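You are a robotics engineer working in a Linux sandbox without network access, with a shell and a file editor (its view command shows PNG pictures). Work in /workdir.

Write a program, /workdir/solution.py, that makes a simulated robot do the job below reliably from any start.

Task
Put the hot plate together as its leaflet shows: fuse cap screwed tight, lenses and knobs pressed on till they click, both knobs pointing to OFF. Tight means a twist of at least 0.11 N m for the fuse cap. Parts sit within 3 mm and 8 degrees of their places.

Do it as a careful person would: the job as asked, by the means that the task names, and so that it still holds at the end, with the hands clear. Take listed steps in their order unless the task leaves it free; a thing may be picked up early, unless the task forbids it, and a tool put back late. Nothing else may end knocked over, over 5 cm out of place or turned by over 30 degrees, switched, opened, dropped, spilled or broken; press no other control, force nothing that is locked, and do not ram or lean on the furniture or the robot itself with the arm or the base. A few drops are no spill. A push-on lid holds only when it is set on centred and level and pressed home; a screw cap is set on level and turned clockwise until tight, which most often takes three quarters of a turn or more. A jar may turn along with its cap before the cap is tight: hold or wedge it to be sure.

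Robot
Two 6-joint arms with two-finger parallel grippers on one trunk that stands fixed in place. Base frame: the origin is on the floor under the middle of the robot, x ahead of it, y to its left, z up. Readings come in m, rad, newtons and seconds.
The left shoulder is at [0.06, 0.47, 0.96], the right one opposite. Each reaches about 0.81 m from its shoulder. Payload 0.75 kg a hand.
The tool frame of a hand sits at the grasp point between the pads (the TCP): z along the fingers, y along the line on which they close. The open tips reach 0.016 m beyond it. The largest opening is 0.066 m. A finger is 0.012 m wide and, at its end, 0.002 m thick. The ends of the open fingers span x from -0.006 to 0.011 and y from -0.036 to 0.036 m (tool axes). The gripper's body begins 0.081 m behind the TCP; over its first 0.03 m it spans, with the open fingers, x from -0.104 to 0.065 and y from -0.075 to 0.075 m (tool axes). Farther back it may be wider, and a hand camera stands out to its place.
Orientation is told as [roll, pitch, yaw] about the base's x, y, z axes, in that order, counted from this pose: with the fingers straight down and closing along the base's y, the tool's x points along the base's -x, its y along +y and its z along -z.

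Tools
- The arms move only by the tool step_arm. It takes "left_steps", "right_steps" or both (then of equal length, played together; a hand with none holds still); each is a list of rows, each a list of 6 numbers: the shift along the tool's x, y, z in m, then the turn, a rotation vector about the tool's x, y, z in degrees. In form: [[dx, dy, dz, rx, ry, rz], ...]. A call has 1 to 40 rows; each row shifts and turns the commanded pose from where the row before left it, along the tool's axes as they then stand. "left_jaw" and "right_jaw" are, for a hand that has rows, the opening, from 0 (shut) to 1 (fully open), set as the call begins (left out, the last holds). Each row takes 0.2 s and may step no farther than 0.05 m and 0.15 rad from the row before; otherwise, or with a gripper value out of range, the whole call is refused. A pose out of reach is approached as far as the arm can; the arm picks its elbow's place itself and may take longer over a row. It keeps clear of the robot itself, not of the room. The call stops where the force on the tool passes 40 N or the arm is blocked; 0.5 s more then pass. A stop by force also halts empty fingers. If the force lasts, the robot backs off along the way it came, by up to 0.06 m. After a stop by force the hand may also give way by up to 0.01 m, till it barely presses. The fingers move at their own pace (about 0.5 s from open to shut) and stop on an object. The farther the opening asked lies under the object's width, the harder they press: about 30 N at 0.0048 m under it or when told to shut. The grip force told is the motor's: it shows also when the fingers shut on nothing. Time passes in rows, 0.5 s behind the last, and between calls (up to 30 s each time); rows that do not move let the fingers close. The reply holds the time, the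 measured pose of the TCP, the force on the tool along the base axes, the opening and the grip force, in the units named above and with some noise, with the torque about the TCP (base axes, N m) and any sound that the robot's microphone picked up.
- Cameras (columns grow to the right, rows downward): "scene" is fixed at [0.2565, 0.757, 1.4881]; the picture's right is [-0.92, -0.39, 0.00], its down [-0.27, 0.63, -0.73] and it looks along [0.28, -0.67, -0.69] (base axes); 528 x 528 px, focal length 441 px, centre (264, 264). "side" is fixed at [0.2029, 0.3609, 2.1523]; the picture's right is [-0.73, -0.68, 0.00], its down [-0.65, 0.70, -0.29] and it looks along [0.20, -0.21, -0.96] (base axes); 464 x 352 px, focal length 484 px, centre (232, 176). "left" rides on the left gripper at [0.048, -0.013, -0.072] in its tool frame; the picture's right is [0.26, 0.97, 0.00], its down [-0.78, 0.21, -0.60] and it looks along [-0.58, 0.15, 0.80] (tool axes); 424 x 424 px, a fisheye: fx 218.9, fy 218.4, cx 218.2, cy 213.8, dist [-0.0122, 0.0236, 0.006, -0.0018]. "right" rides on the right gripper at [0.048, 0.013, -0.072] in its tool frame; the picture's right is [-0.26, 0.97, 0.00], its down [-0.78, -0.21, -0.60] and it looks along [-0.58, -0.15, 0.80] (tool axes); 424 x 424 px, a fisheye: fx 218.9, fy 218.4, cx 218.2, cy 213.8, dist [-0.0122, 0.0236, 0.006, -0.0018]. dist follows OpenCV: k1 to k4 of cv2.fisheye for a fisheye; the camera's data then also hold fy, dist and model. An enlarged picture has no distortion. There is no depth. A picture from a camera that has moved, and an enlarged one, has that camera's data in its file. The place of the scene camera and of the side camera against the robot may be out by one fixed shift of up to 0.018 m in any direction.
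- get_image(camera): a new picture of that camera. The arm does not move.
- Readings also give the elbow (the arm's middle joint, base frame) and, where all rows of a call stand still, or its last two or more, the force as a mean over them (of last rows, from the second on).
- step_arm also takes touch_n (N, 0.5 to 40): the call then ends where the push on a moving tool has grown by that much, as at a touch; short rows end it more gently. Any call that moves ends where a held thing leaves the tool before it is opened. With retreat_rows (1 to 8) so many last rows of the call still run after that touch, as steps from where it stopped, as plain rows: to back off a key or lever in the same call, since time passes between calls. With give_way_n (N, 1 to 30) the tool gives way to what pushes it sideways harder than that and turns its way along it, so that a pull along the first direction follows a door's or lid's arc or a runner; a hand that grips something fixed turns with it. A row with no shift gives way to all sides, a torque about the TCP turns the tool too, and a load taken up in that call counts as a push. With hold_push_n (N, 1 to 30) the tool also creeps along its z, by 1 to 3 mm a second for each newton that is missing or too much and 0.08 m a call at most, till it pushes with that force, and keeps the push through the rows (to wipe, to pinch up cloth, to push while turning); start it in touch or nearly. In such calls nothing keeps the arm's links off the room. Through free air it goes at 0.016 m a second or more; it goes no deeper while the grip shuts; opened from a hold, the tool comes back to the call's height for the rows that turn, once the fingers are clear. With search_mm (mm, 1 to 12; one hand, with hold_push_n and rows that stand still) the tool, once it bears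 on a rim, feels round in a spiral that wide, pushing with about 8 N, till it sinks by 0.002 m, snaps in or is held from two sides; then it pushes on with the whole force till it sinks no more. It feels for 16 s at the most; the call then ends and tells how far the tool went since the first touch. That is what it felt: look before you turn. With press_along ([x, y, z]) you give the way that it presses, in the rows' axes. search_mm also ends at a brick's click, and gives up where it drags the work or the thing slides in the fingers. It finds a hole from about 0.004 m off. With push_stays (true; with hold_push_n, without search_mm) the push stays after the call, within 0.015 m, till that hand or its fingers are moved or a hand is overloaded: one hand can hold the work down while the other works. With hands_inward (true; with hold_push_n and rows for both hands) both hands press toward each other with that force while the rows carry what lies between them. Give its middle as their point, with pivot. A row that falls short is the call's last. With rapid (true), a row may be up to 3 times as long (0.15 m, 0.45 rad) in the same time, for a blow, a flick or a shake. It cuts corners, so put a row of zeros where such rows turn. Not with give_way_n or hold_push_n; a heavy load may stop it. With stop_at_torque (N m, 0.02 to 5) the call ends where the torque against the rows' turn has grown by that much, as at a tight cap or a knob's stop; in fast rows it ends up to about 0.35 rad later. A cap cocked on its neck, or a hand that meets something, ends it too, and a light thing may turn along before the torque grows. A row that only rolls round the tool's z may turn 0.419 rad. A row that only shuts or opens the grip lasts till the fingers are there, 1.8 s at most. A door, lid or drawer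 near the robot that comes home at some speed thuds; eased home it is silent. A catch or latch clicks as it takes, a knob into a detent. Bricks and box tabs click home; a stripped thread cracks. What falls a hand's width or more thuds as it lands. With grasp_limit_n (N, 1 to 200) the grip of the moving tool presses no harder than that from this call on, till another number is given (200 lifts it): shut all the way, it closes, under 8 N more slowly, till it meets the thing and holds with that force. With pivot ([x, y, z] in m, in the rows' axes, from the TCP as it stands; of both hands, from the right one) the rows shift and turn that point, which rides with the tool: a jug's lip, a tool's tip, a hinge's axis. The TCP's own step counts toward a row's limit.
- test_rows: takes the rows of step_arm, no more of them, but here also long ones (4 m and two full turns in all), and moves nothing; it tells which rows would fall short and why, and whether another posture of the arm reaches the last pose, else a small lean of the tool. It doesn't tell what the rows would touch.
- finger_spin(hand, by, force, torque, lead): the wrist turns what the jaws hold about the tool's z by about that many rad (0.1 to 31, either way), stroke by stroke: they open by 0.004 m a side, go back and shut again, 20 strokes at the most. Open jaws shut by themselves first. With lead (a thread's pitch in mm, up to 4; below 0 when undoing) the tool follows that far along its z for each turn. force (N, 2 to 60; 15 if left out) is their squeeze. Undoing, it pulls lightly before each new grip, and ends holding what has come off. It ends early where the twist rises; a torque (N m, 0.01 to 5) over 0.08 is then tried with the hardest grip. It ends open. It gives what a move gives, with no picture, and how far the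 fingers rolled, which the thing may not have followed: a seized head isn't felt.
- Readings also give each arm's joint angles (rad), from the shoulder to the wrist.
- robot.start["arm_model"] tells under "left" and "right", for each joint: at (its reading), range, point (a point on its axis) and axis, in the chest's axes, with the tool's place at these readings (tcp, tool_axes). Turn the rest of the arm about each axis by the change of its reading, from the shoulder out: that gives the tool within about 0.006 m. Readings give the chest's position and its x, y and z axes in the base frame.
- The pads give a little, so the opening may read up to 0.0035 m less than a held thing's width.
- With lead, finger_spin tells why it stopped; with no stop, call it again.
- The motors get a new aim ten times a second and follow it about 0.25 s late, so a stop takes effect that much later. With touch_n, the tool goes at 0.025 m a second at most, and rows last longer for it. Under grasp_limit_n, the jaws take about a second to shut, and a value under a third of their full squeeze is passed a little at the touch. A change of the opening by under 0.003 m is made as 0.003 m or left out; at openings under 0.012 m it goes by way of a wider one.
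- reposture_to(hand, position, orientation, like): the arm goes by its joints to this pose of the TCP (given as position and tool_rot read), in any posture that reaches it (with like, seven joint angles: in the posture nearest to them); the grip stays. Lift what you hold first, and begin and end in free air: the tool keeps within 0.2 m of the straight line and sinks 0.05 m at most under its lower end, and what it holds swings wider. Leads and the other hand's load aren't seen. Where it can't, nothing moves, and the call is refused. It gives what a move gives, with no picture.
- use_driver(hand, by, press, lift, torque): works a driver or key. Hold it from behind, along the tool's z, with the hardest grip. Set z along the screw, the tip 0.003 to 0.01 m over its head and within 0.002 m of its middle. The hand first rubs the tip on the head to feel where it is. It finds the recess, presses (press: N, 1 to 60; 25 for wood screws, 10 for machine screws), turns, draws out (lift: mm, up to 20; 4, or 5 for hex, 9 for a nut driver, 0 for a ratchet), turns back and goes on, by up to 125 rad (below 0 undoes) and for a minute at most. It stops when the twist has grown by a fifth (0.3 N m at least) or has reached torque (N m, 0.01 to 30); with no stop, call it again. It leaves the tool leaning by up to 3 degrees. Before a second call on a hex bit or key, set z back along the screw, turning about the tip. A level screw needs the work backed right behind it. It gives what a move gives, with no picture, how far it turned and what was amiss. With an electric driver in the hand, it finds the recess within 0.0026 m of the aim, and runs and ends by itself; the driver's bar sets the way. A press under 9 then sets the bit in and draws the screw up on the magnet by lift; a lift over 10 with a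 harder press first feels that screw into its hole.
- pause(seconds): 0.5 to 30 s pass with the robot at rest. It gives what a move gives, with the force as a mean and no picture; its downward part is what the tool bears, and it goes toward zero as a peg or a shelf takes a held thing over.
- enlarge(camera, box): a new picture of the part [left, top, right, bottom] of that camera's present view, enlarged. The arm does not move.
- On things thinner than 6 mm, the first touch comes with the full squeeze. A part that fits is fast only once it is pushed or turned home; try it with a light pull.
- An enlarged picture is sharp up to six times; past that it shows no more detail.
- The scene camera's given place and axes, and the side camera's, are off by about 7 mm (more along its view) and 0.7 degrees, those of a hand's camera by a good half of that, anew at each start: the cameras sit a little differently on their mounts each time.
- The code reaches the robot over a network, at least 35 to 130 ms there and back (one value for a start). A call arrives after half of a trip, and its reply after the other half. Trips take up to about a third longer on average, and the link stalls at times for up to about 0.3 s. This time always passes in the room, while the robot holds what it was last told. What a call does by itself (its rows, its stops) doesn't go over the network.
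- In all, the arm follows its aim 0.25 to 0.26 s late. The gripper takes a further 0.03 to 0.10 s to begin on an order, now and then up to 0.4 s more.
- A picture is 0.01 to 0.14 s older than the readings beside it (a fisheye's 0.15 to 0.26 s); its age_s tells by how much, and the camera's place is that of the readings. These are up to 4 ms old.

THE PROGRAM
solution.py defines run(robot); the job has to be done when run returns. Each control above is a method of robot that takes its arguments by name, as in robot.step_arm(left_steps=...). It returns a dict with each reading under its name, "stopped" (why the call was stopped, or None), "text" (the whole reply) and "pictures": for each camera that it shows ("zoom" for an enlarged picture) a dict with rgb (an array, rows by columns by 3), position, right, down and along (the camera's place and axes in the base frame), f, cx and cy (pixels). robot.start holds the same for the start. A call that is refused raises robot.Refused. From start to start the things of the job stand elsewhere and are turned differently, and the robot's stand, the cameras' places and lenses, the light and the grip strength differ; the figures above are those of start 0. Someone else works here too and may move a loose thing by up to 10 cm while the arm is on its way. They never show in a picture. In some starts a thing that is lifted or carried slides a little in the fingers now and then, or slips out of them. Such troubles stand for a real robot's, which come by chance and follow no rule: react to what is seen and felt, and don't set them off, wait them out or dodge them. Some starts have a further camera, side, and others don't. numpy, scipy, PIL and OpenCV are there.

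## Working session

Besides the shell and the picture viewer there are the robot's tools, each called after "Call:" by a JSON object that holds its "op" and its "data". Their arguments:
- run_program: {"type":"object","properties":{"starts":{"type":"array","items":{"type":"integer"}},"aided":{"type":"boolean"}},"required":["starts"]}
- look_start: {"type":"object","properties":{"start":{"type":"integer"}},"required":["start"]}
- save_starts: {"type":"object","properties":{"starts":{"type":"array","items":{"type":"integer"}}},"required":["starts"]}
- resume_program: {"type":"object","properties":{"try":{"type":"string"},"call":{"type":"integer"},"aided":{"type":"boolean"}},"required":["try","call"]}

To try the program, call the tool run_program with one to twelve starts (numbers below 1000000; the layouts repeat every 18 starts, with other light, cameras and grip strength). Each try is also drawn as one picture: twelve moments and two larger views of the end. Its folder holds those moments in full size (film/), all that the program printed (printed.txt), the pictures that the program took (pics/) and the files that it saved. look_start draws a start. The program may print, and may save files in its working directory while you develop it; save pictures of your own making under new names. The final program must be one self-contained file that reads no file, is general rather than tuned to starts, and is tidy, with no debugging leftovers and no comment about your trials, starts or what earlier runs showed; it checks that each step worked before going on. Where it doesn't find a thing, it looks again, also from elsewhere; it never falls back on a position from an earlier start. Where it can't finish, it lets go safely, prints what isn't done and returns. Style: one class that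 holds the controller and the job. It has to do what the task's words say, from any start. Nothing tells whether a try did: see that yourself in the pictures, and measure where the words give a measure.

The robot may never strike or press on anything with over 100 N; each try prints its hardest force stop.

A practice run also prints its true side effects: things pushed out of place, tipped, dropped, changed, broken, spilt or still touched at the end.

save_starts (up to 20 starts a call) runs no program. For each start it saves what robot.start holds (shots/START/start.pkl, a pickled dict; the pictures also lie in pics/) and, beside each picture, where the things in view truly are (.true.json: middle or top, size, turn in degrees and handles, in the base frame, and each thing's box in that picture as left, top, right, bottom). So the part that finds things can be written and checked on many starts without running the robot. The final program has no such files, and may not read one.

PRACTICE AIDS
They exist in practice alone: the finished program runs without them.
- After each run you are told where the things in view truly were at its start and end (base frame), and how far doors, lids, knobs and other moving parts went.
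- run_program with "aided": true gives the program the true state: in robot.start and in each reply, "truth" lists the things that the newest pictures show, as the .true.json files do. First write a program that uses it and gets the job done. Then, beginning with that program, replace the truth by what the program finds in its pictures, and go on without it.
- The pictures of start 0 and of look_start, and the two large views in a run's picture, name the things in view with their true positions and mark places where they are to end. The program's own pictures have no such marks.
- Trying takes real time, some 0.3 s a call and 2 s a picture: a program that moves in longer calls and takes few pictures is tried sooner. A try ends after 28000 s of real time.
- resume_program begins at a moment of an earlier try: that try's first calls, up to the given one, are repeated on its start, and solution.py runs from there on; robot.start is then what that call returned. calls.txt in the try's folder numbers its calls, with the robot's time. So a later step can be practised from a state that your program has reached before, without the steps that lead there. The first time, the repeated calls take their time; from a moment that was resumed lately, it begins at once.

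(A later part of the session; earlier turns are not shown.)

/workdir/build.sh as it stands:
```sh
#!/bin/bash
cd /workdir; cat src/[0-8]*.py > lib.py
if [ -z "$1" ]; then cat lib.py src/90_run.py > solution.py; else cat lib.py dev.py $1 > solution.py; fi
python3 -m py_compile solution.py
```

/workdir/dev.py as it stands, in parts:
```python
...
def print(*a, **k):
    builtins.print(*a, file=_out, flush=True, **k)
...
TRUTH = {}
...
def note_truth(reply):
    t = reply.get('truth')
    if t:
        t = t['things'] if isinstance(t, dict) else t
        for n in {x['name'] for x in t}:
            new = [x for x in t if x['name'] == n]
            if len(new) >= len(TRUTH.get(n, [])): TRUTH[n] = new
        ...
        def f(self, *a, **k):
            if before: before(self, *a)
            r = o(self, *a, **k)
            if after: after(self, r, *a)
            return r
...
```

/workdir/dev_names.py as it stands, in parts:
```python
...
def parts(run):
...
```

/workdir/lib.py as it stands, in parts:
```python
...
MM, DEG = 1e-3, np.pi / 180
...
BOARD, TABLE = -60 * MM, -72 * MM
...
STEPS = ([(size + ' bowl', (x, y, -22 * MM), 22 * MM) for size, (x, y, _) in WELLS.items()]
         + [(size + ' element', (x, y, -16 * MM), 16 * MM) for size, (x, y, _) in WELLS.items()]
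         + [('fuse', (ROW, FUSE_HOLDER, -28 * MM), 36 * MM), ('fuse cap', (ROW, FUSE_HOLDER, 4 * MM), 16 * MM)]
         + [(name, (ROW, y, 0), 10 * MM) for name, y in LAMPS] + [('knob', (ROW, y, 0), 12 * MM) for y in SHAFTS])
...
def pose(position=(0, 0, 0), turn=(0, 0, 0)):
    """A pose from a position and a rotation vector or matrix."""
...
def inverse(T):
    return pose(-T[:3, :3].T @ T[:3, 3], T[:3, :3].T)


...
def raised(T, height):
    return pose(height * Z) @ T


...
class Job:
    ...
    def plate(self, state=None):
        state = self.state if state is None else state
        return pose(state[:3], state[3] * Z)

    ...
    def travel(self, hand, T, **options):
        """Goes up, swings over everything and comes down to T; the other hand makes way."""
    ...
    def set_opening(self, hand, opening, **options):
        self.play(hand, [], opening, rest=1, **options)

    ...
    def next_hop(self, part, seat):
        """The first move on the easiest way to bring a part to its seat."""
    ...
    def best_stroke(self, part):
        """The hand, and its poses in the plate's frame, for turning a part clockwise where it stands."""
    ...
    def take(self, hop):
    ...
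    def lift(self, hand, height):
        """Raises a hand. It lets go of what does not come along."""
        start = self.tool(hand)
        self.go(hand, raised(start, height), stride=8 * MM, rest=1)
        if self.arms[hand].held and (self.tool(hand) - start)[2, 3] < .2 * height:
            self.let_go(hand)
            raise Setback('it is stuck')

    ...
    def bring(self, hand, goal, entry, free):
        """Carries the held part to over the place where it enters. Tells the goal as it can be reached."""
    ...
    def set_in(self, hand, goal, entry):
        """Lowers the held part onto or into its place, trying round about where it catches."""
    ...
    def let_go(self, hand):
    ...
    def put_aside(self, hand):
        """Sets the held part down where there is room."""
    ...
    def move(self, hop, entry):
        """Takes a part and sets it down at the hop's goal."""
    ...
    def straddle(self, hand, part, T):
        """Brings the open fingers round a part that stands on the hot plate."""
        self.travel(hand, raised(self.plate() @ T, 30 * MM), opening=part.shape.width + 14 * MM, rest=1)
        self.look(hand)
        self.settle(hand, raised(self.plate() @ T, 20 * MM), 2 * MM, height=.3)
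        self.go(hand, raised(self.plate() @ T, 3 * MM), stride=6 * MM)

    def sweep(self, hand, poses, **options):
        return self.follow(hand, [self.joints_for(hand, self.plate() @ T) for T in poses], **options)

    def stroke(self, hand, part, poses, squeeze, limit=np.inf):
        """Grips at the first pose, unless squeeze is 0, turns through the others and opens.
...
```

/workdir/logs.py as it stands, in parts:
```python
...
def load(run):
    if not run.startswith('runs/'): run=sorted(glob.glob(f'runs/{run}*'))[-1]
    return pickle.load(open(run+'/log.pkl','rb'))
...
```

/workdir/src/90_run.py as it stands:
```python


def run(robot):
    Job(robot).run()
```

```bash
cd /workdir && sed -n 40,141p src/40_plan.py; cat full.py | head -90
```

```text
                        + .3 * q[:, 3] ** 2 + .1 * q[:, 5] ** 2 + 2 * np.maximum(.6 - q[:, 4], 0) ** 2)
        return costs

    def grasp_costs(self, shape, T, ground, spare):
        """Costs by hand, grip, tilt and heading of holding a part at T, the fingers spare off it."""
        poses = (T @ shape.grasps).reshape(-1, 4, 4)
        opening = shape.width + 2 * spare
        costs = np.array([self.awkwardness(hand, poses, opening, ground) for hand in HANDS])
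        if not np.isfinite(costs).any():
            return costs.reshape(2, *shape.grasps.shape[:3])
        wider = np.array([self.awkwardness(hand, poses, opening + 8 * MM, ground) for hand in HANDS])
        return (costs + np.isinf(wider)).reshape(2, *shape.grasps.shape[:3]) + shape.unease

    def resting_places(self, part, ground):
        """Poses in which a part can be set down to be taken anew."""
        shape, yaws = part.shape, np.arange(0, 360, 30) * DEG
        if shape.kind == 'element':
            return [self.bench @ pose([*STANDS[shape.size], BOARD], yaw * Z) for yaw in yaws]
        if shape.kind == 'bowl':
            return []
        window = np.ones((int(2 * (shape.radius + shape.height / 2 + 4 * MM) / MAP_CELL),) * 2)
        uneven = cv2.dilate(ground[0], window) - cv2.erode(ground[0], window)
        spots = [np.array([x, y, 0.]) for x in (-.18, -.14, -.1, -.05) for y in np.arange(-.38, .39, .02)]
        spots = [spot + ground[0][cells(spot)] * Z for spot in spots
                 if uneven[cells(spot)] == 0 and abs(ground[0][cells(spot)] - BOARD) < MM]
        chosen = []
        for spot in sorted(spots, key=lambda spot: np.linalg.norm(spot - part.T[:3, 3])):
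            if all(np.linalg.norm(spot - other) > .075 for other in chosen):
                chosen.append(spot)
        places = [pose(spot, yaw * Z) for spot in chosen for yaw in yaws[:12 if shape.keyed else 1]]
        if part.T[2, 2] < .5:
            lying = pose(shape.radius * Z, np.pi / 2 * Y) @ pose(-shape.middle)
            places += [pose(spot, yaw * Z) @ lying for spot in chosen for yaw in yaws]
        return places

    def next_hop(self, part, seat):
        """The first move on the easiest way to bring a part to its seat."""
        shape, ground = part.shape, self.ground(part)

        def merged(costs):
            return (costs if shape.keyed else costs.min(-1, keepdims=True)).ravel()

        source = np.minimum(self.grasp_costs(shape, part.T, ground, 3 * MM),
                            self.grasp_costs(shape, part.T, self.ground(part, 0), 1.5 * MM) + 8)
        for hand, T in part.tried:
            likeness = np.sum((part.T @ shape.grasps)[..., :3, :3] * T[:3, :3], (-1, -2)) - 2
            source[list(HANDS).index(hand)] += np.maximum(likeness, 0)
        target = self.grasp_costs(shape, seat, ground, 3 * MM)
        ways = [(merged(source) + 2 * merged(target), seat, target)]
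        if ways[0][0].min() > 7:
            places = self.resting_places(part, ground)
            stops = [self.grasp_costs(shape, T, ground, 3 * MM) for T in places]
            table = np.array([merged(costs) for costs in stops]).reshape(len(stops), ways[0][0].size)
            onward = np.min(table + 2 * merged(target), 1) + 4
            by_two = np.min(table + np.min(table + onward[:, None], 0, initial=np.inf), 1) + 4
            ways += [(merged(source) + row + rest, T, costs)
                     for row, rest, T, costs in zip(table, np.minimum(onward, by_two), places, stops)]
        costs, goal, there = min(ways, key=lambda way: way[0].min())
        if np.isinf(costs.min()):
            part.merit, part.hint = 0., True
            raise Setback('no hand can take it as it lies')
        costs = costs.reshape(*source.shape[:3], -1)
        hand, grip, tilt, heading = np.unravel_index(costs.argmin(), costs.shape)
        taking, putting = (heading if shape.keyed else c[hand, grip, tilt].argmin() for c in (source, there))
        return Record(part=part, hand=list(HANDS)[hand], cost=costs.min(), final=goal is seat,
                      grasp=shape.grasps[grip, tilt, taking],
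                      goal=goal @ shape.grasps[grip, tilt, putting] @ inverse(shape.grasps[grip, tilt, taking]))

    def best_goal(self, hand, goal, free):
        """The pose nearest to goal, if free turned about the vertical, to which the held part can be brought."""
        part = self.arms[hand].held
        yaws = np.arange(-180, 180, 10) * DEG if free else np.zeros(1)
        middle = carry(goal, part.shape.middle)
        goals = np.array([pose(middle, yaw * Z) @ pose(-middle) @ goal for yaw in yaws])
        costs = self.awkwardness(hand, goals @ inverse(part.in_hand), part.shape.width + 4 * MM, self.ground(part))
        costs += .5 * abs(yaws) + .5 * (yaws != 0)
        return goals[costs.argmin()] if np.isfinite(costs.min()) else None

    def best_stroke(self, part):
        """The hand, and its poses in the plate's frame, for turning a part clockwise where it stands."""
        costs = self.grasp_costs(part.shape, part.T, self.ground(part), 4 * MM)
        worst = np.maximum.accumulate([np.roll(costs, k, -1) for k in range(13)])
        lengths = np.arange(13).reshape(-1, 1, 1, 1, 1)
        worst = np.where(lengths < 3, np.inf, worst + 20 / (lengths + 1))
        length, hand, grip, tilt, first = np.unravel_index(worst.argmin(), worst.shape)
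        if np.isinf(worst.min()):
            raise Setback('no hand can turn it')
        return list(HANDS)[hand], part.T @ part.shape.grasps[grip, tilt, first - np.arange(length + 1)]

    def best_lean(self, part, top):
        """The hand, and its fingertips' most upright pose in the plate's frame, for reaching a point."""
        ground, ways = self.ground(part), []
        for hand, arm in self.arms.items():
            outward = carry(inverse(self.plate()), arm.shoulder) - top
            heading = np.arctan2(-outward[1], -outward[0])
            poses = np.array([leaning(top, heading, tilt) for tilt in np.arange(0, 45, 2.5) * DEG])
            costs = self.awkwardness(hand, poses @ pose(-TIP), 0, ground)
            ways.append((costs.min() + .3 * arm.parked, hand, poses[costs.argmin()]))
        cost, hand, T = min(ways, key=lambda way: way[0])
        if np.isinf(cost):
            raise Setback('no hand reaches it')
        return hand, T
def body(j): j.run()
```

```bash
cd /workdir && cat > e17.py <<'EOF'
def cap(j,tag=None):
    note_truth(j.robot.get_image(camera='scene')); x=TRUTH['fuse cap'][0]; f=TRUTH.get('cartridge fuse',[{}])[0]
    if tag: builtins.print(tag,'yaw',x['yaw'],x['centre'],x['foot_top_z'],'tilt',x['tilt'],j.sounds,'fuse',f.get('centre'),f.get('foot_top_z'),f.get('yaw'),f.get('tilt'))
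    return x
def undo(j,part,seat,n=8):
    part.T=raised(seat,-2*MM); hand,poses=j.best_stroke(part); j.straddle(hand,part,poses[0])
    for k in range(n):
        j.sweep(hand,poses); t=j.stroke(hand,part,raised(poses[::-1],1.2*MM),30)
    cap(j,'undone'); j.lift(hand,35*MM); part.T=seat.copy(); part.merit=1.
def redo(j,part,seat,tag):
    part.T=raised(seat,-2*MM); hand,poses=j.best_stroke(part); j.straddle(hand,part,poses[0])
    y=cap(j,'set on')['yaw']; tot=0; held=0; log=[]
    for k in range(12):
        t=j.stroke(hand,part,poses,30,.25); x=cap(j); d=-((x['yaw']-y+200)%360-200); y=x['yaw']; tot+=d; log.append((tot,round(max(t),2)))
        j.sweep(hand,poses[:3*len(t)][::-1]); held+=t[-1]>.25
        if held>1: break
    cap(j,f'== {tag} {log[-4:]}'); j.lift(hand,35*MM)
def body(j):
    part=j.parts[5]; fuse=j.parts[4]; seat=pose(STEPS[5][1]); cap(j,'begin'); part.done=False
    for k in range(2):
        undo(j,part,seat); hop=j.next_hop(part,seat); j.take(hop); j.lift(hop.hand,40*MM); cap(j,'lifted')
        j.set_in(hop.hand,j.bring(hop.hand,hop.goal,16*MM,True),16*MM); j.let_go(hop.hand); part.tried=[]
        redo(j,part,seat,'with fuse')
    undo(j,part,seat); hop=j.next_hop(part,seat); j.take(hop); j.lift(hop.hand,40*MM)
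    part.T=pose([-.19,-.144,BOARD]); j.put_aside(hop.hand); part.tried=[]; cap(j,'cap aside')
    fuse.done=False; fs=pose(STEPS[4][1]); hop=j.next_hop(fuse,fs); j.take(hop); j.lift(hop.hand,50*MM)
    j.travel(hop.hand,j.plate()@pose([-.2,-.26,BOARD+.02])@inverse(fuse.in_hand),rest=1); j.arms[hop.hand].held=None; j.set_opening(hop.hand,.03); fuse.merit=0.; cap(j,'fuse out')
    for k in range(2):
        hop=j.next_hop(part,seat); j.move(hop,16*MM); redo(j,part,seat,'without fuse'); undo(j,part,seat)
EOF
python3 mkres.py 025_start53 96 e17.py
```

```text
clock 605.5
```

Call:
{"op": "resume_program", "data": {"try": "025_start53", "call": 374, "aided": true}}

```text
start 53: the program ran to its end; ended at 2058 s after 954 calls; force stops 0; side effects: none; picture: runs/035_start53/film.png
truly, at the start (base frame, m): large chrome bowl middle [0.38, 0.27, 0.768], turned -90.0 degrees; large heating element middle [0.558, 0.27, 0.77], turned -90.0 degrees; small chrome bowl middle [0.38, -0.36, 0.768], turned -90.0 degrees; small heating element middle [0.55, -0.375, 0.77], turned 117.0 degrees; cartridge fuse middle [0.327, -0.025, 0.776], turned -90.0 degrees; control knob middle [0.329, 0.15, 0.763], turned -65.0 degrees; control knob middle [0.311, -0.245, 0.763], turned 127.0 degrees; red lamp lens middle [0.286, -0.014, 0.748], turned 0.0 degrees; red lamp lens middle [0.3, 0.019, 0.76], turned 167.0 degrees; green lamp lens middle [0.297, -0.05, 0.76], turned 57.0 degrees; fuse cap middle [0.302, -0.189, 0.764], turned 76.0 degrees; hot plate middle [0.512, -0.045, 0.788], turned -90.0 degrees; hot plate parts board middle [0.475, -0.045, 0.755], turned -90.0 degrees
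truly, at the end (base frame, m): large chrome bowl middle [0.523, 0.052, 0.806], turned -60.0 degrees; large heating element middle [0.539, 0.052, 0.814], turned -89.0 degrees; small chrome bowl middle [0.525, -0.149, 0.806], turned -80.0 degrees; small heating element middle [0.542, -0.148, 0.814], turned -89.0 degrees; control knob middle [0.331, 0.152, 0.763], turned -65.0 degrees; control knob middle [0.312, -0.243, 0.763], turned 127.0 degrees; red lamp lens middle [0.286, -0.014, 0.748], turned 0.0 degrees; red lamp lens middle [0.301, 0.021, 0.76], turned 167.0 degrees; green lamp lens middle [0.298, -0.048, 0.76], turned 57.0 degrees; fuse cap middle [0.411, -0.024, 0.829], turned 144.0 degrees; hot plate middle [0.512, -0.045, 0.788], turned -89.0 degrees; hot plate parts board middle [0.476, -0.043, 0.755], turned -90.0 degrees; folded teal t-shirt middle [0.485, 0.485, 0.771], turned -89.0 degrees; folded teal t-shirt middle [0.495, 0.489, 0.75], turned -91.0 degrees; yellow towel middle [0.767, -0.221, 0.766], its own corners [[0.714, -0.111, 0.778], [0.736, -0.174, 0.745], [0.72, -0.301, 0.768], [0.876, -0.196, 0.778]], 22% lying open; blue enamel dish middle [0.765, -0.24, 0.757], turned -90.0 degrees
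begin yaw 81.0 [0.411, -0.024, 0.825] [0.812, 0.837] tilt 0 [] fuse None None None None
undone yaw -42.0 [0.411, -0.024, 0.829] [0.816, 0.841] tilt 0 [] fuse None None None None
lifted yaw -41.0 [0.409, -0.027, 0.86] [0.847, 0.873] tilt 1 [] fuse None None None None
set on yaw -40.0 [0.41, -0.024, 0.829] [0.816, 0.841] tilt 0 [] fuse [0.41, -0.023, 0.808] [0.784, 0.832] -100.0 0
== with fuse [(600.0, np.float64(0.05)), (719.0, np.float64(0.1)), (737.0, np.float64(0.39)), (737.0, np.float64(0.37))] yaw -57.0 [0.411, -0.023, 0.825] [0.812, 0.837] tilt 0 [] fuse [0.41, -0.023, 0.808] [0.784, 0.832] -100.0 0
undone yaw 169.0 [0.411, -0.024, 0.829] [0.816, 0.841] tilt 0 [] fuse [0.41, -0.023, 0.808] [0.784, 0.832] -100.0 0
lifted yaw 171.0 [0.41, -0.025, 0.864] [0.852, 0.877] tilt 0 [] fuse [0.41, -0.023, 0.808] [0.784, 0.832] -100.0 0
set on yaw 171.0 [0.41, -0.024, 0.829] [0.816, 0.841] tilt 0 [] fuse [0.41, -0.023, 0.808] [0.784, 0.832] -100.0 0
== with fuse [(601.0, np.float64(0.02)), (721.0, np.float64(0.1)), (722.0, np.float64(0.27)), (722.0, np.float64(0.28))] yaw 169.0 [0.411, -0.024, 0.825] [0.812, 0.837] tilt 0 [] fuse [0.41, -0.023, 0.808] [0.784, 0.832] -100.0 0
undone yaw 49.0 [0.41, -0.024, 0.829] [0.816, 0.841] tilt 0 [] fuse [0.41, -0.023, 0.808] [0.784, 0.832] -100.0 0
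cap aside yaw 50.0 [0.322, -0.19, 0.764] [0.752, 0.777] tilt 0 [] fuse [0.41, -0.023, 0.808] [0.784, 0.832] -100.0 0
fuse out yaw 50.0 [0.322, -0.19, 0.764] [0.752, 0.777] tilt 0 [] fuse [0.318, -0.296, 0.776] [0.752, 0.8] -91.0 0
set on yaw 50.0 [0.411, -0.024, 0.829] [0.816, 0.841] tilt 0 [] fuse [0.318, -0.296, 0.776] [0.752, 0.8] -91.0 0
== without fuse [(600.0, np.float64(0.13)), (719.0, np.float64(0.16)), (735.0, np.float64(0.38)), (734.0, np.float64(0.38))] yaw 36.0 [0.41, -0.024, 0.825] [0.812, 0.837] tilt 0 [] fuse [0.318, -0.296, 0.776] [0.752, 0.8] -91.0 0
undone yaw -86.0 [0.41, -0.024, 0.829] [0.816, 0.841] tilt 0 [] fuse [0.318, -0.296, 0.776] [0.752, 0.8] -91.0 0
set on yaw -87.0 [0.41, -0.024, 0.829] [0.816, 0.841] tilt 0 [] fuse [0.318, -0.296, 0.776] [0.752, 0.8] -91.0 0
== without fuse [(484.0, np.float64(0.06)), (609.0, np.float64(0.1)), (720.0, np.float64(0.41)), (720.0, np.float64(0.44))] yaw -87.0 [0.411, -0.024, 0.825] [0.812, 0.837] tilt 0 [] fuse [0.318, -0.296, 0.776] [0.752, 0.8] -91.0 0
undone yaw 144.0 [0.411, -0.024, 0.829] [0.816, 0.841] tilt 0 [] fuse [0.318, -0.296, 0.776] [0.752, 0.8] -91.0 0
```

```bash
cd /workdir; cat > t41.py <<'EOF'
from logs import *
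import sys
for run in sys.argv[1:]:
    d=load(run)
    idx=[i for i,e in enumerate(d['log']) if e['tag']=='fuse cap']
    print(run,idx[0],idx[-1],[(i,d['log'][i]['clock'],d['log'][i]['hand']) for i in idx[-3:]])
    ck=d['log'][idx[-1]]['clock']
    L=open('runs/'+run+'/calls.txt').read().splitlines()
    for l in L:
        import re
        m=re.findall(r'[\d.]+',l)
        if len(m)>1 and abs(float(m[1])-ck)<6: print('   ',l[:150])
EOF
python3 t41.py 025_start53 027_start53 028_start72; head -5 runs/027_start53/calls.txt
```

```text
025_start53 78 97 [(95, 597.7, 'right'), (96, 605.5, 'right'), (97, 605.5, 'right')]
    370 599.7 s step_arm
    371 601.9 s step_arm
    372 602.9 s step_arm
    373 604.7 s step_arm
    374 605.5 s step_arm
    375 605.6 s get_image
    376 605.7 s enlarge
    377 605.9 s get_image
    378 610.5 s step_arm
027_start53 76 99 [(97, 645.0, 'right'), (98, 652.6, 'right'), (99, 652.6, 'right')]
    415 647.0 s step_arm
    416 649.2 s step_arm
    417 650.0 s step_arm
    418 651.8 s step_arm
    419 652.6 s step_arm
    420 652.7 s get_image
    421 652.8 s enlarge
    422 653.1 s get_image
    423 657.8 s step_arm
028_start72 75 95 [(93, 764.8, 'left'), (94, 776.8, 'left'), (95, 776.8, 'left')]
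    415 772.5 s step_arm
    416 773.7 s step_arm
    417 775.8 s step_arm
    418 776.8 s step_arm
    419 777.1 s get_image
    420 777.5 s enlarge
    421 778.0 s get_image
    422 781.2 s step_arm
    423 781.5 s get_image
    424 781.9 s enlarge
1 3.9 s step_arm
2 6.3 s step_arm
3 6.4 s get_image
4 8.9 s step_arm
5 8.9 s get_image
```

```bash
cd /workdir && cat > e18.py <<'EOF'
def cap(j,tag=None):
    note_truth(j.robot.get_image(camera='scene')); x=TRUTH['fuse cap'][0]
    if tag: builtins.print(tag,'yaw',x['yaw'],x['centre'],x['foot_top_z'],'tilt',x['tilt'],j.sounds)
    return x
def body(j):
    part=j.parts[5]; seat=pose(STEPS[5][1]); cap(j,'begin')
    part.T=raised(seat,-3*MM); hand,poses=j.best_stroke(part); j.straddle(hand,part,poses[0])
    for k in range(2):
        t=j.stroke(hand,part,poses[:7],200); cap(j,f'hard {np.round(t,2)}'); j.sweep(hand,poses[:6][::-1])
    j.sweep(hand,poses[:7]); t=j.stroke(hand,part,poses[:7][::-1],200); cap(j,f'undo {np.round(t,2)}')
    t=j.stroke(hand,part,poses,200); cap(j,f'redo {np.round(t,2)}'); j.sweep(hand,poses[::-1])
    for k in range(9):
        j.sweep(hand,poses); t=j.stroke(hand,part,raised(poses[::-1],1.2*MM),30); cap(j,f'undo {np.round(t,2)}')
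    for k in range(9):
        t=j.stroke(hand,part,poses,30,.25); cap(j,f'redo {np.round(t,2)}'); j.sweep(hand,poses[:3*len(t)][::-1])
EOF
python3 mkres.py 027_start53 98 e18.py
```

```text
clock 652.6
```

Call:
{"op": "resume_program", "data": {"try": "027_start53", "call": 419, "aided": true}}

```text
start 53: the program ran to its end; ended at 1016 s after 235 calls; force stops 0; side effects: none; picture: runs/036_start53/film.png
truly, at the start (base frame, m): large chrome bowl middle [0.38, 0.27, 0.768], turned -90.0 degrees; large heating element middle [0.558, 0.27, 0.77], turned -90.0 degrees; small chrome bowl middle [0.38, -0.36, 0.768], turned -90.0 degrees; small heating element middle [0.55, -0.375, 0.77], turned 117.0 degrees; cartridge fuse middle [0.327, -0.025, 0.776], turned -90.0 degrees; control knob middle [0.329, 0.15, 0.763], turned -65.0 degrees; control knob middle [0.311, -0.245, 0.763], turned 127.0 degrees; red lamp lens middle [0.286, -0.014, 0.748], turned 0.0 degrees; red lamp lens middle [0.3, 0.019, 0.76], turned 167.0 degrees; green lamp lens middle [0.297, -0.05, 0.76], turned 57.0 degrees; fuse cap middle [0.302, -0.189, 0.764], turned 76.0 degrees; hot plate middle [0.512, -0.045, 0.788], turned -90.0 degrees; hot plate parts board middle [0.475, -0.045, 0.755], turned -90.0 degrees
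truly, at the end (base frame, m): large chrome bowl middle [0.521, 0.051, 0.806], turned -58.0 degrees; large heating element middle [0.537, 0.05, 0.814], turned -89.0 degrees; small chrome bowl middle [0.524, -0.15, 0.806], turned -78.0 degrees; small heating element middle [0.54, -0.15, 0.814], turned -89.0 degrees; cartridge fuse middle [0.409, -0.026, 0.808], turned -97.0 degrees; control knob middle [0.33, 0.151, 0.763], turned -65.0 degrees; control knob middle [0.311, -0.244, 0.763], turned 127.0 degrees; red lamp lens middle [0.286, -0.014, 0.748], turned 0.0 degrees; red lamp lens middle [0.301, 0.02, 0.76], turned 167.0 degrees; green lamp lens middle [0.297, -0.049, 0.76], turned 57.0 degrees; fuse cap middle [0.409, -0.025, 0.824], turned -125.0 degrees; hot plate middle [0.51, -0.046, 0.788], turned -89.0 degrees; hot plate parts board middle [0.475, -0.044, 0.755], turned -90.0 degrees; folded teal t-shirt middle [0.485, 0.485, 0.771], turned -89.0 degrees; folded teal t-shirt middle [0.495, 0.489, 0.75], turned -91.0 degrees; yellow towel middle [0.767, -0.221, 0.766], its own corners [[0.714, -0.111, 0.778], [0.736, -0.174, 0.745], [0.72, -0.301, 0.768], [0.876, -0.196, 0.778]], 22% lying open
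begin yaw -22.0 [0.409, -0.025, 0.824] [0.812, 0.837] tilt 0 []
hard [0.34 0.29] yaw -22.0 [0.409, -0.025, 0.824] [0.812, 0.837] tilt 0 []
hard [0.29 0.36] yaw -23.0 [0.409, -0.025, 0.824] [0.812, 0.837] tilt 0 []
undo [ 0.01 -0.06] yaw 37.0 [0.409, -0.025, 0.825] [0.812, 0.837] tilt 0 []
redo [0.03 0.03 0.37 0.38] yaw -23.0 [0.409, -0.025, 0.824] [0.812, 0.837] tilt 0 []
undo [-0.04  0.02  0.06  0.01] yaw 98.0 [0.409, -0.026, 0.825] [0.812, 0.837] tilt 0 []
undo [-0.03 -0.02 -0.04 -0.03] yaw -141.0 [0.409, -0.025, 0.826] [0.813, 0.838] tilt 0 []
undo [-0.04  0.   -0.   -0.01] yaw -20.0 [0.409, -0.025, 0.826] [0.814, 0.839] tilt 0 []
undo [-0.02  0.01  0.05 -0.03] yaw 100.0 [0.409, -0.025, 0.827] [0.814, 0.839] tilt 0 []
undo [ 0.03 -0.02  0.05 -0.03] yaw -138.0 [0.409, -0.026, 0.828] [0.815, 0.84] tilt 0 []
undo [ 0.02 -0.03 -0.01 -0.07] yaw -15.0 [0.409, -0.026, 0.828] [0.816, 0.841] tilt 0 []
undo [ 0.02  0.   -0.    0.01] yaw 103.0 [0.408, -0.027, 0.829] [0.816, 0.841] tilt 0 []
undo [-0.01  0.01  0.03  0.02] yaw -141.0 [0.409, -0.026, 0.829] [0.816, 0.841] tilt 0 []
undo [ 0.01  0.06  0.03 -0.  ] yaw -21.0 [0.408, -0.026, 0.829] [0.816, 0.841] tilt 0 []
redo [-0.02 -0.03  0.03  0.05] yaw -140.0 [0.409, -0.026, 0.828] [0.816, 0.841] tilt 0 []
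redo [-0.02 -0.06  0.07  0.  ] yaw 100.0 [0.409, -0.026, 0.828] [0.815, 0.84] tilt 0 []
redo [-0.02 -0.04 -0.01  0.07] yaw -20.0 [0.409, -0.026, 0.827] [0.814, 0.839] tilt 0 []
redo [-0.03 -0.03  0.04  0.12] yaw -139.0 [0.409, -0.026, 0.826] [0.814, 0.839] tilt 0 []
redo [-0.01  0.01  0.05  0.09] yaw 102.0 [0.409, -0.026, 0.826] [0.813, 0.838] tilt 0 []
redo [ 0.01 -0.03  0.03  0.07] yaw -20.0 [0.409, -0.025, 0.825] [0.812, 0.837] tilt 0 []
redo [-0.   -0.01  0.1   0.54] yaw -125.0 [0.409, -0.026, 0.824] [0.812, 0.837] tilt 0 []
redo [0.35] yaw -125.0 [0.409, -0.025, 0.824] [0.812, 0.837] tilt 0 []
redo [0.4] yaw -125.0 [0.409, -0.025, 0.824] [0.812, 0.837] tilt 0 []
```

```bash
cd /workdir; ./build.sh && cmp solution.py tmp/final_a.py && echo "solution.py == final build"; python3 -m py_compile solution.py && echo compiles; python3 lint.py; echo '--- file access / debug words:'; grep -n -i -E "open\(|pickle|truth|import os|import sys|\.json|np\.load|imread|debug|trial|start [0-9]|run [0-9]" solution.py; echo '--- prints:'; grep -n "print(" solution.py; echo '--- classes:'; grep -n "^class " solution.py
```

```text
solution.py == final build
compiles
unused def __init__
kw once default
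kw once borderValue
kw once indexing
kw once rcond
undefined set()
--- file access / debug words:
--- prints:
1730:                print(f'{name}: {setback}')
1743:                    print(f'{hand} hand: {setback}')
1750:            print('The hot plate is put together.')
1752:            print(f'Stopped ({reason}). Not done:', ', '.join(part.name for part in self.parts if not part.done))
--- classes:
641:class Setback(Exception):
645:class Failure(Exception):
649:class Job:
```

```bash
cd /workdir && cat src/35_find.py; sed -n 1,41p src/40_plan.py
```

```text
    # ---------------------------------------------------------------- finding the parts

    def fit_part(self, view, shape, T, prior):
        """Fits a part's outline, and gives the fit a merit by which to compare it with others."""
        holder = carry(self.plate(), [ROW, FUSE_HOLDER, 8 * MM])
        sunk = shape.kind == 'fuse' and np.linalg.norm((T[:3, 3] - holder)[:2]) < 8 * MM

        def outline(T):
            edges = part_edges(shape, T, view)
            heights = edges[0][:, 2]
            return [column[heights >= min(holder[2], heights.max())] for column in edges] if sunk else edges

        least, finest = (5, 3.) if view.dist is None else (10, 2.)
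        fit = fit_outline(view, view.rgb, outline, T, prior, signed=False, coarse=True, least=least, finest=finest)
        fit.colour = None if shape.kind in ('element', 'fuse') else colour_agreement(view, shape, fit.T, self.wood)
        fit.pointer = pointer_angle(view, fit.T) if shape.kind == 'knob' else None
        fit.merit = fit.share + fit.agree / 250 + (fit.colour or 0) + .3 * (fit.pointer is not None)
        angle = element_angle(view, shape, fit.T) if shape.kind == 'element' and fit.share > .45 else fit.pointer
        fit.T = fit.T @ pose(turn=(angle or 0) * Z)
        fit.sure = (fit.share > (.57 if shape.large else .53) and (fit.colour is None or fit.colour > .4)
                    and fit.seen > .5 * len(outline(fit.T)[0]))
        return fit

    def fit_loose(self, view, shape, T, shifts, turns):
        """Fits a part that lies about; resting flat is preferred where it suits the picture."""
        fit = self.fit_part(view, shape, T, spread_of(T, pose(carry(T, shape.middle)), shifts, turns))
        back = inverse(self.plate())
        T = at_rest(shape, back @ fit.T, carry(back, view.T[:3, 3]), self.floor_under)
        if T is None:
            return fit
        T = self.plate() @ T
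        flat = self.fit_part(view, shape, T, spread_of(T, pose(T[:3, 3]), (2, 2, .6), (.6, .6, 3)))
        flat.merit += .15 if shape.large else .38
        return max(fit, flat, key=lambda fit: fit.merit)

    def best_fit(self, view, shape, middle, expected=None):
        """The best fit of a part, lying any way up, whose middle is near a point."""
        fits = [] if expected is None else [self.fit_loose(view, shape, expected, 3, 4)]
        for turns in attitudes(shape):
            if not shape.large or not any(fit.sure and fit.share > .63 for fit in fits):
                for turn in turns:
                    T = pose(middle, self.state[3] * Z) @ turn @ pose(-shape.height / 2 * Z)
                    fits.append(self.fit_loose(view, shape, T, 8 if shape.large else 4, (8, 8, 12)))
        return max(fits, key=lambda fit: fit.merit)

    def note(self, part, fit):
        """Keeps where a part was seen. What looks the same when turned keeps its former turn."""
        T = inverse(self.plate()) @ fit.T
        if part.shape.kind == 'fuse' and T[:3, 2] @ (Z if T[2, 2] ** 2 > .25 else part.T[:3, 2]) < 0:
            T = T @ pose(part.shape.height * Z, np.pi * X)
        if not part.shape.keyed or part.shape.kind == 'knob' and fit.pointer is None:
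            R = T[:3, :3].T @ part.T[:3, :3]
            T = T @ pose(turn=np.arctan2(R[1, 0] - R[0, 1], R[0, 0] + R[1, 1]) * Z)
        part.T, part.merit = T, fit.merit

    def top_view(self, view, height):
        """Points at a height over the furniture, their colours where nothing known is in the way,
        and whether furniture lies behind them."""
        hidden = view.hidden.copy()
        known = [carry(part.T, part.shape.hull) for part in self.parts if part.merit] + plate_marks()
        for hull in known:
            cover(hidden, view, carry(self.plate(), hull))
        points = np.dstack([np.moveaxis(np.indices(MAP_SIZE), 0, -1) * MAP_CELL + MAP_CORNER, np.zeros(MAP_SIZE)])
        points[..., 2] = self.floor_under(points) + height
        sight = carry(inverse(self.plate()), view.T[:3, 3]) - points
        colours = sample(np.where(hidden[..., None] > 0, np.nan, view.rgb), project(view, carry(self.plate(), points)))

        def crossing(z):
            return points + sight * ((z - points[..., 2]) / sight[..., 2])[..., None]

        unseen = (unit(sight)[..., 2] < .68) | (self.inset(points) < -25 * MM) | (abs(points[..., 1]) > .53)
        for z in np.linspace(BOARD, 0, 7):
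            unseen |= (points[..., 2] < z) & (self.floor_under(crossing(z)) == 0)
        colours[unseen] = np.nan
        return points, colours, self.inset(crossing(TABLE)) > 0

    def spots_for(self, view, shape):
        """Points of the plate's frame at which a picture shows the colour and size of a part."""
        points, colours, backed = self.top_view(view, .7 * shape.height)
        floor, light = np.where(np.isfinite(colours[..., 0]), self.floor_under(points), np.nan), colours.mean(-1)
        if np.sum(floor == BOARD) > 2000:
            self.wood = max(.95 * np.percentile(warmth(colours[floor == BOARD]), 92), .3)
        marked = tint(colours, shape.colour, self.wood)
        if shape.colour == 'grey' and np.any(floor == 0):
            marked[floor == 0] *= np.clip(4 - 5 * light[floor == 0] / np.median(light[floor == 0]), 0, 1)
        return [points[tuple(cell)] - .2 * shape.height * Z for cell in spots(marked, backed, shape)]

    def identify(self, hand, view, shape, spot):
        """Takes what is at a spot for the loose part, of that colour and size, that suits it best."""
        spot, fits = carry(self.plate(), spot), []
        if not shape.large:
            view = self.picture(hand, spot, 35 * MM)
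        rivals = {part.name: part.shape for part in self.parts if not part.done and part.shape.look == shape.look}
        for name, rival in rivals.items():
            fit = self.best_fit(view, rival, spot)
            middle = carry(inverse(self.plate()) @ fit.T, rival.middle)
            kin = [part for part in self.parts if part.name == name and not part.done]
            same = [part for part in kin
                    if part.merit and np.linalg.norm(carry(part.T, rival.middle) - middle) < 1.7 * rival.radius]
            part = min(same or kin, key=lambda part: part.merit)
            if fit.sure and self.inset(middle) > .5 * rival.radius:
                fits.append((fit.merit - .2 * (self.surveyed and part.merit > 0 and not same), part, fit))
        if fits:
            _, part, fit = max(fits, key=lambda entry: entry[0])
            if fit.merit > part.merit:
                self.note(part, fit)

    def sight(self, hand, parts, most=4):
        """Looks out for parts from where a hand is: by their colours, and where they were last."""
        view, tried = self.look(hand), []
        for part in parts:
            last = carry(part.T, part.shape.height / 2 * Z)
            toward = carry(self.plate(), last)
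            if (part.hint and not part.merit and unit(view.T[:3, 3] - toward)[2] > .8
                    and sample(view.hidden, project(view, toward[None]), 1.)[0] == 0):
                self.identify(hand, view, part.shape, last)
            if part.merit and part.shape.kind in ('fuse', 'bowl', 'element') or part.merit > 2:
                continue
            candidates = self.spots_for(view, part.shape)[:3 * most]
            candidates.sort(key=lambda spot: part.hint and np.linalg.norm(spot - last) > .14)
            for spot in candidates[:most]:
                if all(look != part.shape.look or np.linalg.norm(spot - at) > part.shape.radius for look, at in tried):
                    tried.append((part.shape.look, spot))
                    self.identify(hand, view, part.shape, spot)
                if part.merit > 2:
                    break

    def vantage(self, hand, x, y, z, heading, tilt):
        side = HANDS[hand]
        return self.plate() @ leaning([x, y * side, z], heading * side * DEG, tilt * DEG)

    def locate_plate(self):
        for x, y, z in ((.4, .14, 1.05), (.32, .1, 1.), (.45, .2, 1.), (.36, .25, 1.1), (.5, .1, 1.1)):
            for hand, side in HANDS.items():
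                self.travel(hand, leaning([x, y * side, z], -25 * DEG * side, 15 * DEG), rest=1)
                if self.find_plate(self.picture(hand)):
                    return hand
        raise Failure('the hot plate was not found')

    def survey(self):
        """Finds the hot plate and the parts, and learns how far each arm is off its readings."""
        for hand in sorted(HANDS, key=self.locate_plate().__ne__):
            for count, vantage in enumerate(VANTAGES[:6]):
                self.travel(hand, self.vantage(hand, *vantage), rest=1)
                self.sight(hand, [part for part in self.parts if count and (part.name != 'fuse' or count < 3)])
            for y in (.05, .13, -.02):
                self.travel(hand, self.vantage(hand, -.09, y, .045, -45, 25), opening=33 * MM, rest=1)
                self.look(hand)
                if self.match_fingers(hand):
                    break
        # From here on only the hot plate may slide, and the arms' local errors may be greater than thought.
        self.surveyed, self.doubt[2, 2] = True, 0
        for arm in self.arms.values():
            self.doubt[arm.offsets] = self.doubt[arm.sag] = self.doubt[arm.seat] = 0
            self.doubt[arm.local] *= 16

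    def search(self, part):
        """Looks for a part from where the hands are, then from one place after another."""
        for hand, arm in self.arms.items():
            if not arm.parked:
                self.sight(hand, [part])
        places = [(hand, self.vantage(hand, *vantage)) for hand in HANDS for vantage in VANTAGES]
        places.sort(key=lambda place: np.linalg.norm((place[1] - self.place_of(part))[:2, 3]))
        for count, (hand, T) in enumerate(places + [(hand, pose([-.02, .03, -.02]) @ T) for hand, T in places]):
            if part.merit:
                return
            self.travel(hand, T, opening=FULL_OPENING, rest=1)
            self.sight(hand, [part], 4 + count // 6)
        if not part.merit:
            raise Failure(f'the {part.name} was not found')

    # ---------------------------------------------------------------- planning

    def ground(self, without=None, margin=1):
        """Height maps, grown by margin cells, of what the fingers and the gripper's body have to stay above."""
        levels = fixed_levels(self.bench)
        for part in self.parts:
            if part is not without and part.merit and all(part is not arm.held for arm in self.arms.values()):
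                for block in part.shape.blocks:
                    paint(levels, carry(part.T, block))
        near, far = cells(np.array([BOARD_MIDDLE - BOARD_HALF, BOARD_MIDDLE + BOARD_HALF]) + [[0, -.02], [.02, .02]])
        cluttered = np.maximum(levels, 0)
        cluttered[:near[1], far[0]:far[1]] = levels[:near[1], far[0]:far[1]]
        cluttered[:near[0]] = levels[:near[0]]
        return cv2.dilate(levels, np.ones((1 + 2 * margin,) * 2)), cv2.dilate(cluttered, np.ones((5 + 4 * margin,) * 2))

    def awkwardness(self, hand, poses, opening, ground):
        """A cost for each tool pose in the plate's frame; infinite where the hand cannot be."""
        arm, costs = self.arms[hand], np.full(len(poses), np.inf)
        which = np.flatnonzero(poses[:, 2, 2] < -.45)
        if not len(which):
            return costs
        T = self.plate() @ poses[which]
        q, above = (arm_inverse(arm, raised(T, h)) - self.state[arm.offsets] for h in (0, 55 * MM))
        bend = np.minimum(q[:, 2], above[:, 2] + .1) - arm.crank
        fits = (bend > .45) & (q[:, 2] < 2.6) & (abs(q[:, 3]) < 1.7) & (np.minimum(q, above)[:, 4] > .22)
        fits &= np.all((q > arm.limits[:, 0] + .1) & (q < arm.limits[:, 1] - .1), 1)
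        if not fits.any():
            return costs
        which, q, bend, T = which[fits], q[fits], bend[fits], T[fits]
        as_read = (arm_forward(arm, q[0]) - T[0])[:3, 3]
        corners = HAND_CORNERS @ np.swapaxes(T[:, :3, :3], 1, 2) + T[:, None, :3, 3] + as_read
        room = np.linalg.norm(np.maximum(corners[..., ::2] - TRUNK, 0), axis=-1).min(1)
        T, tight = poses[which], np.where(room < 28 * MM, np.inf, np.maximum(4 - room / (11 * MM), 0))
        for points, levels, least, easy in zip(tool_points(opening), ground, (.8 * MM, 4 * MM), (2 * MM, 15 * MM)):
            points = points @ np.swapaxes(T[:, :3, :3], 1, 2) + T[:, None, :3, 3]
            room = np.min(points[..., 2] - levels[cells(points)], 1, initial=1.)
            tight = tight + np.where(room < least, np.inf, np.maximum(1 - room / easy, 0))
        costs[which] = (tight + 3 * np.arccos(np.clip(-T[:, 2, 2], -1, 1)) ** 2 + 8 * np.maximum(.85 - bend, 0) ** 2
                        + .3 * q[:, 3] ** 2 + .1 * q[:, 5] ** 2 + 2 * np.maximum(.6 - q[:, 4], 0) ** 2)
        return costs
```

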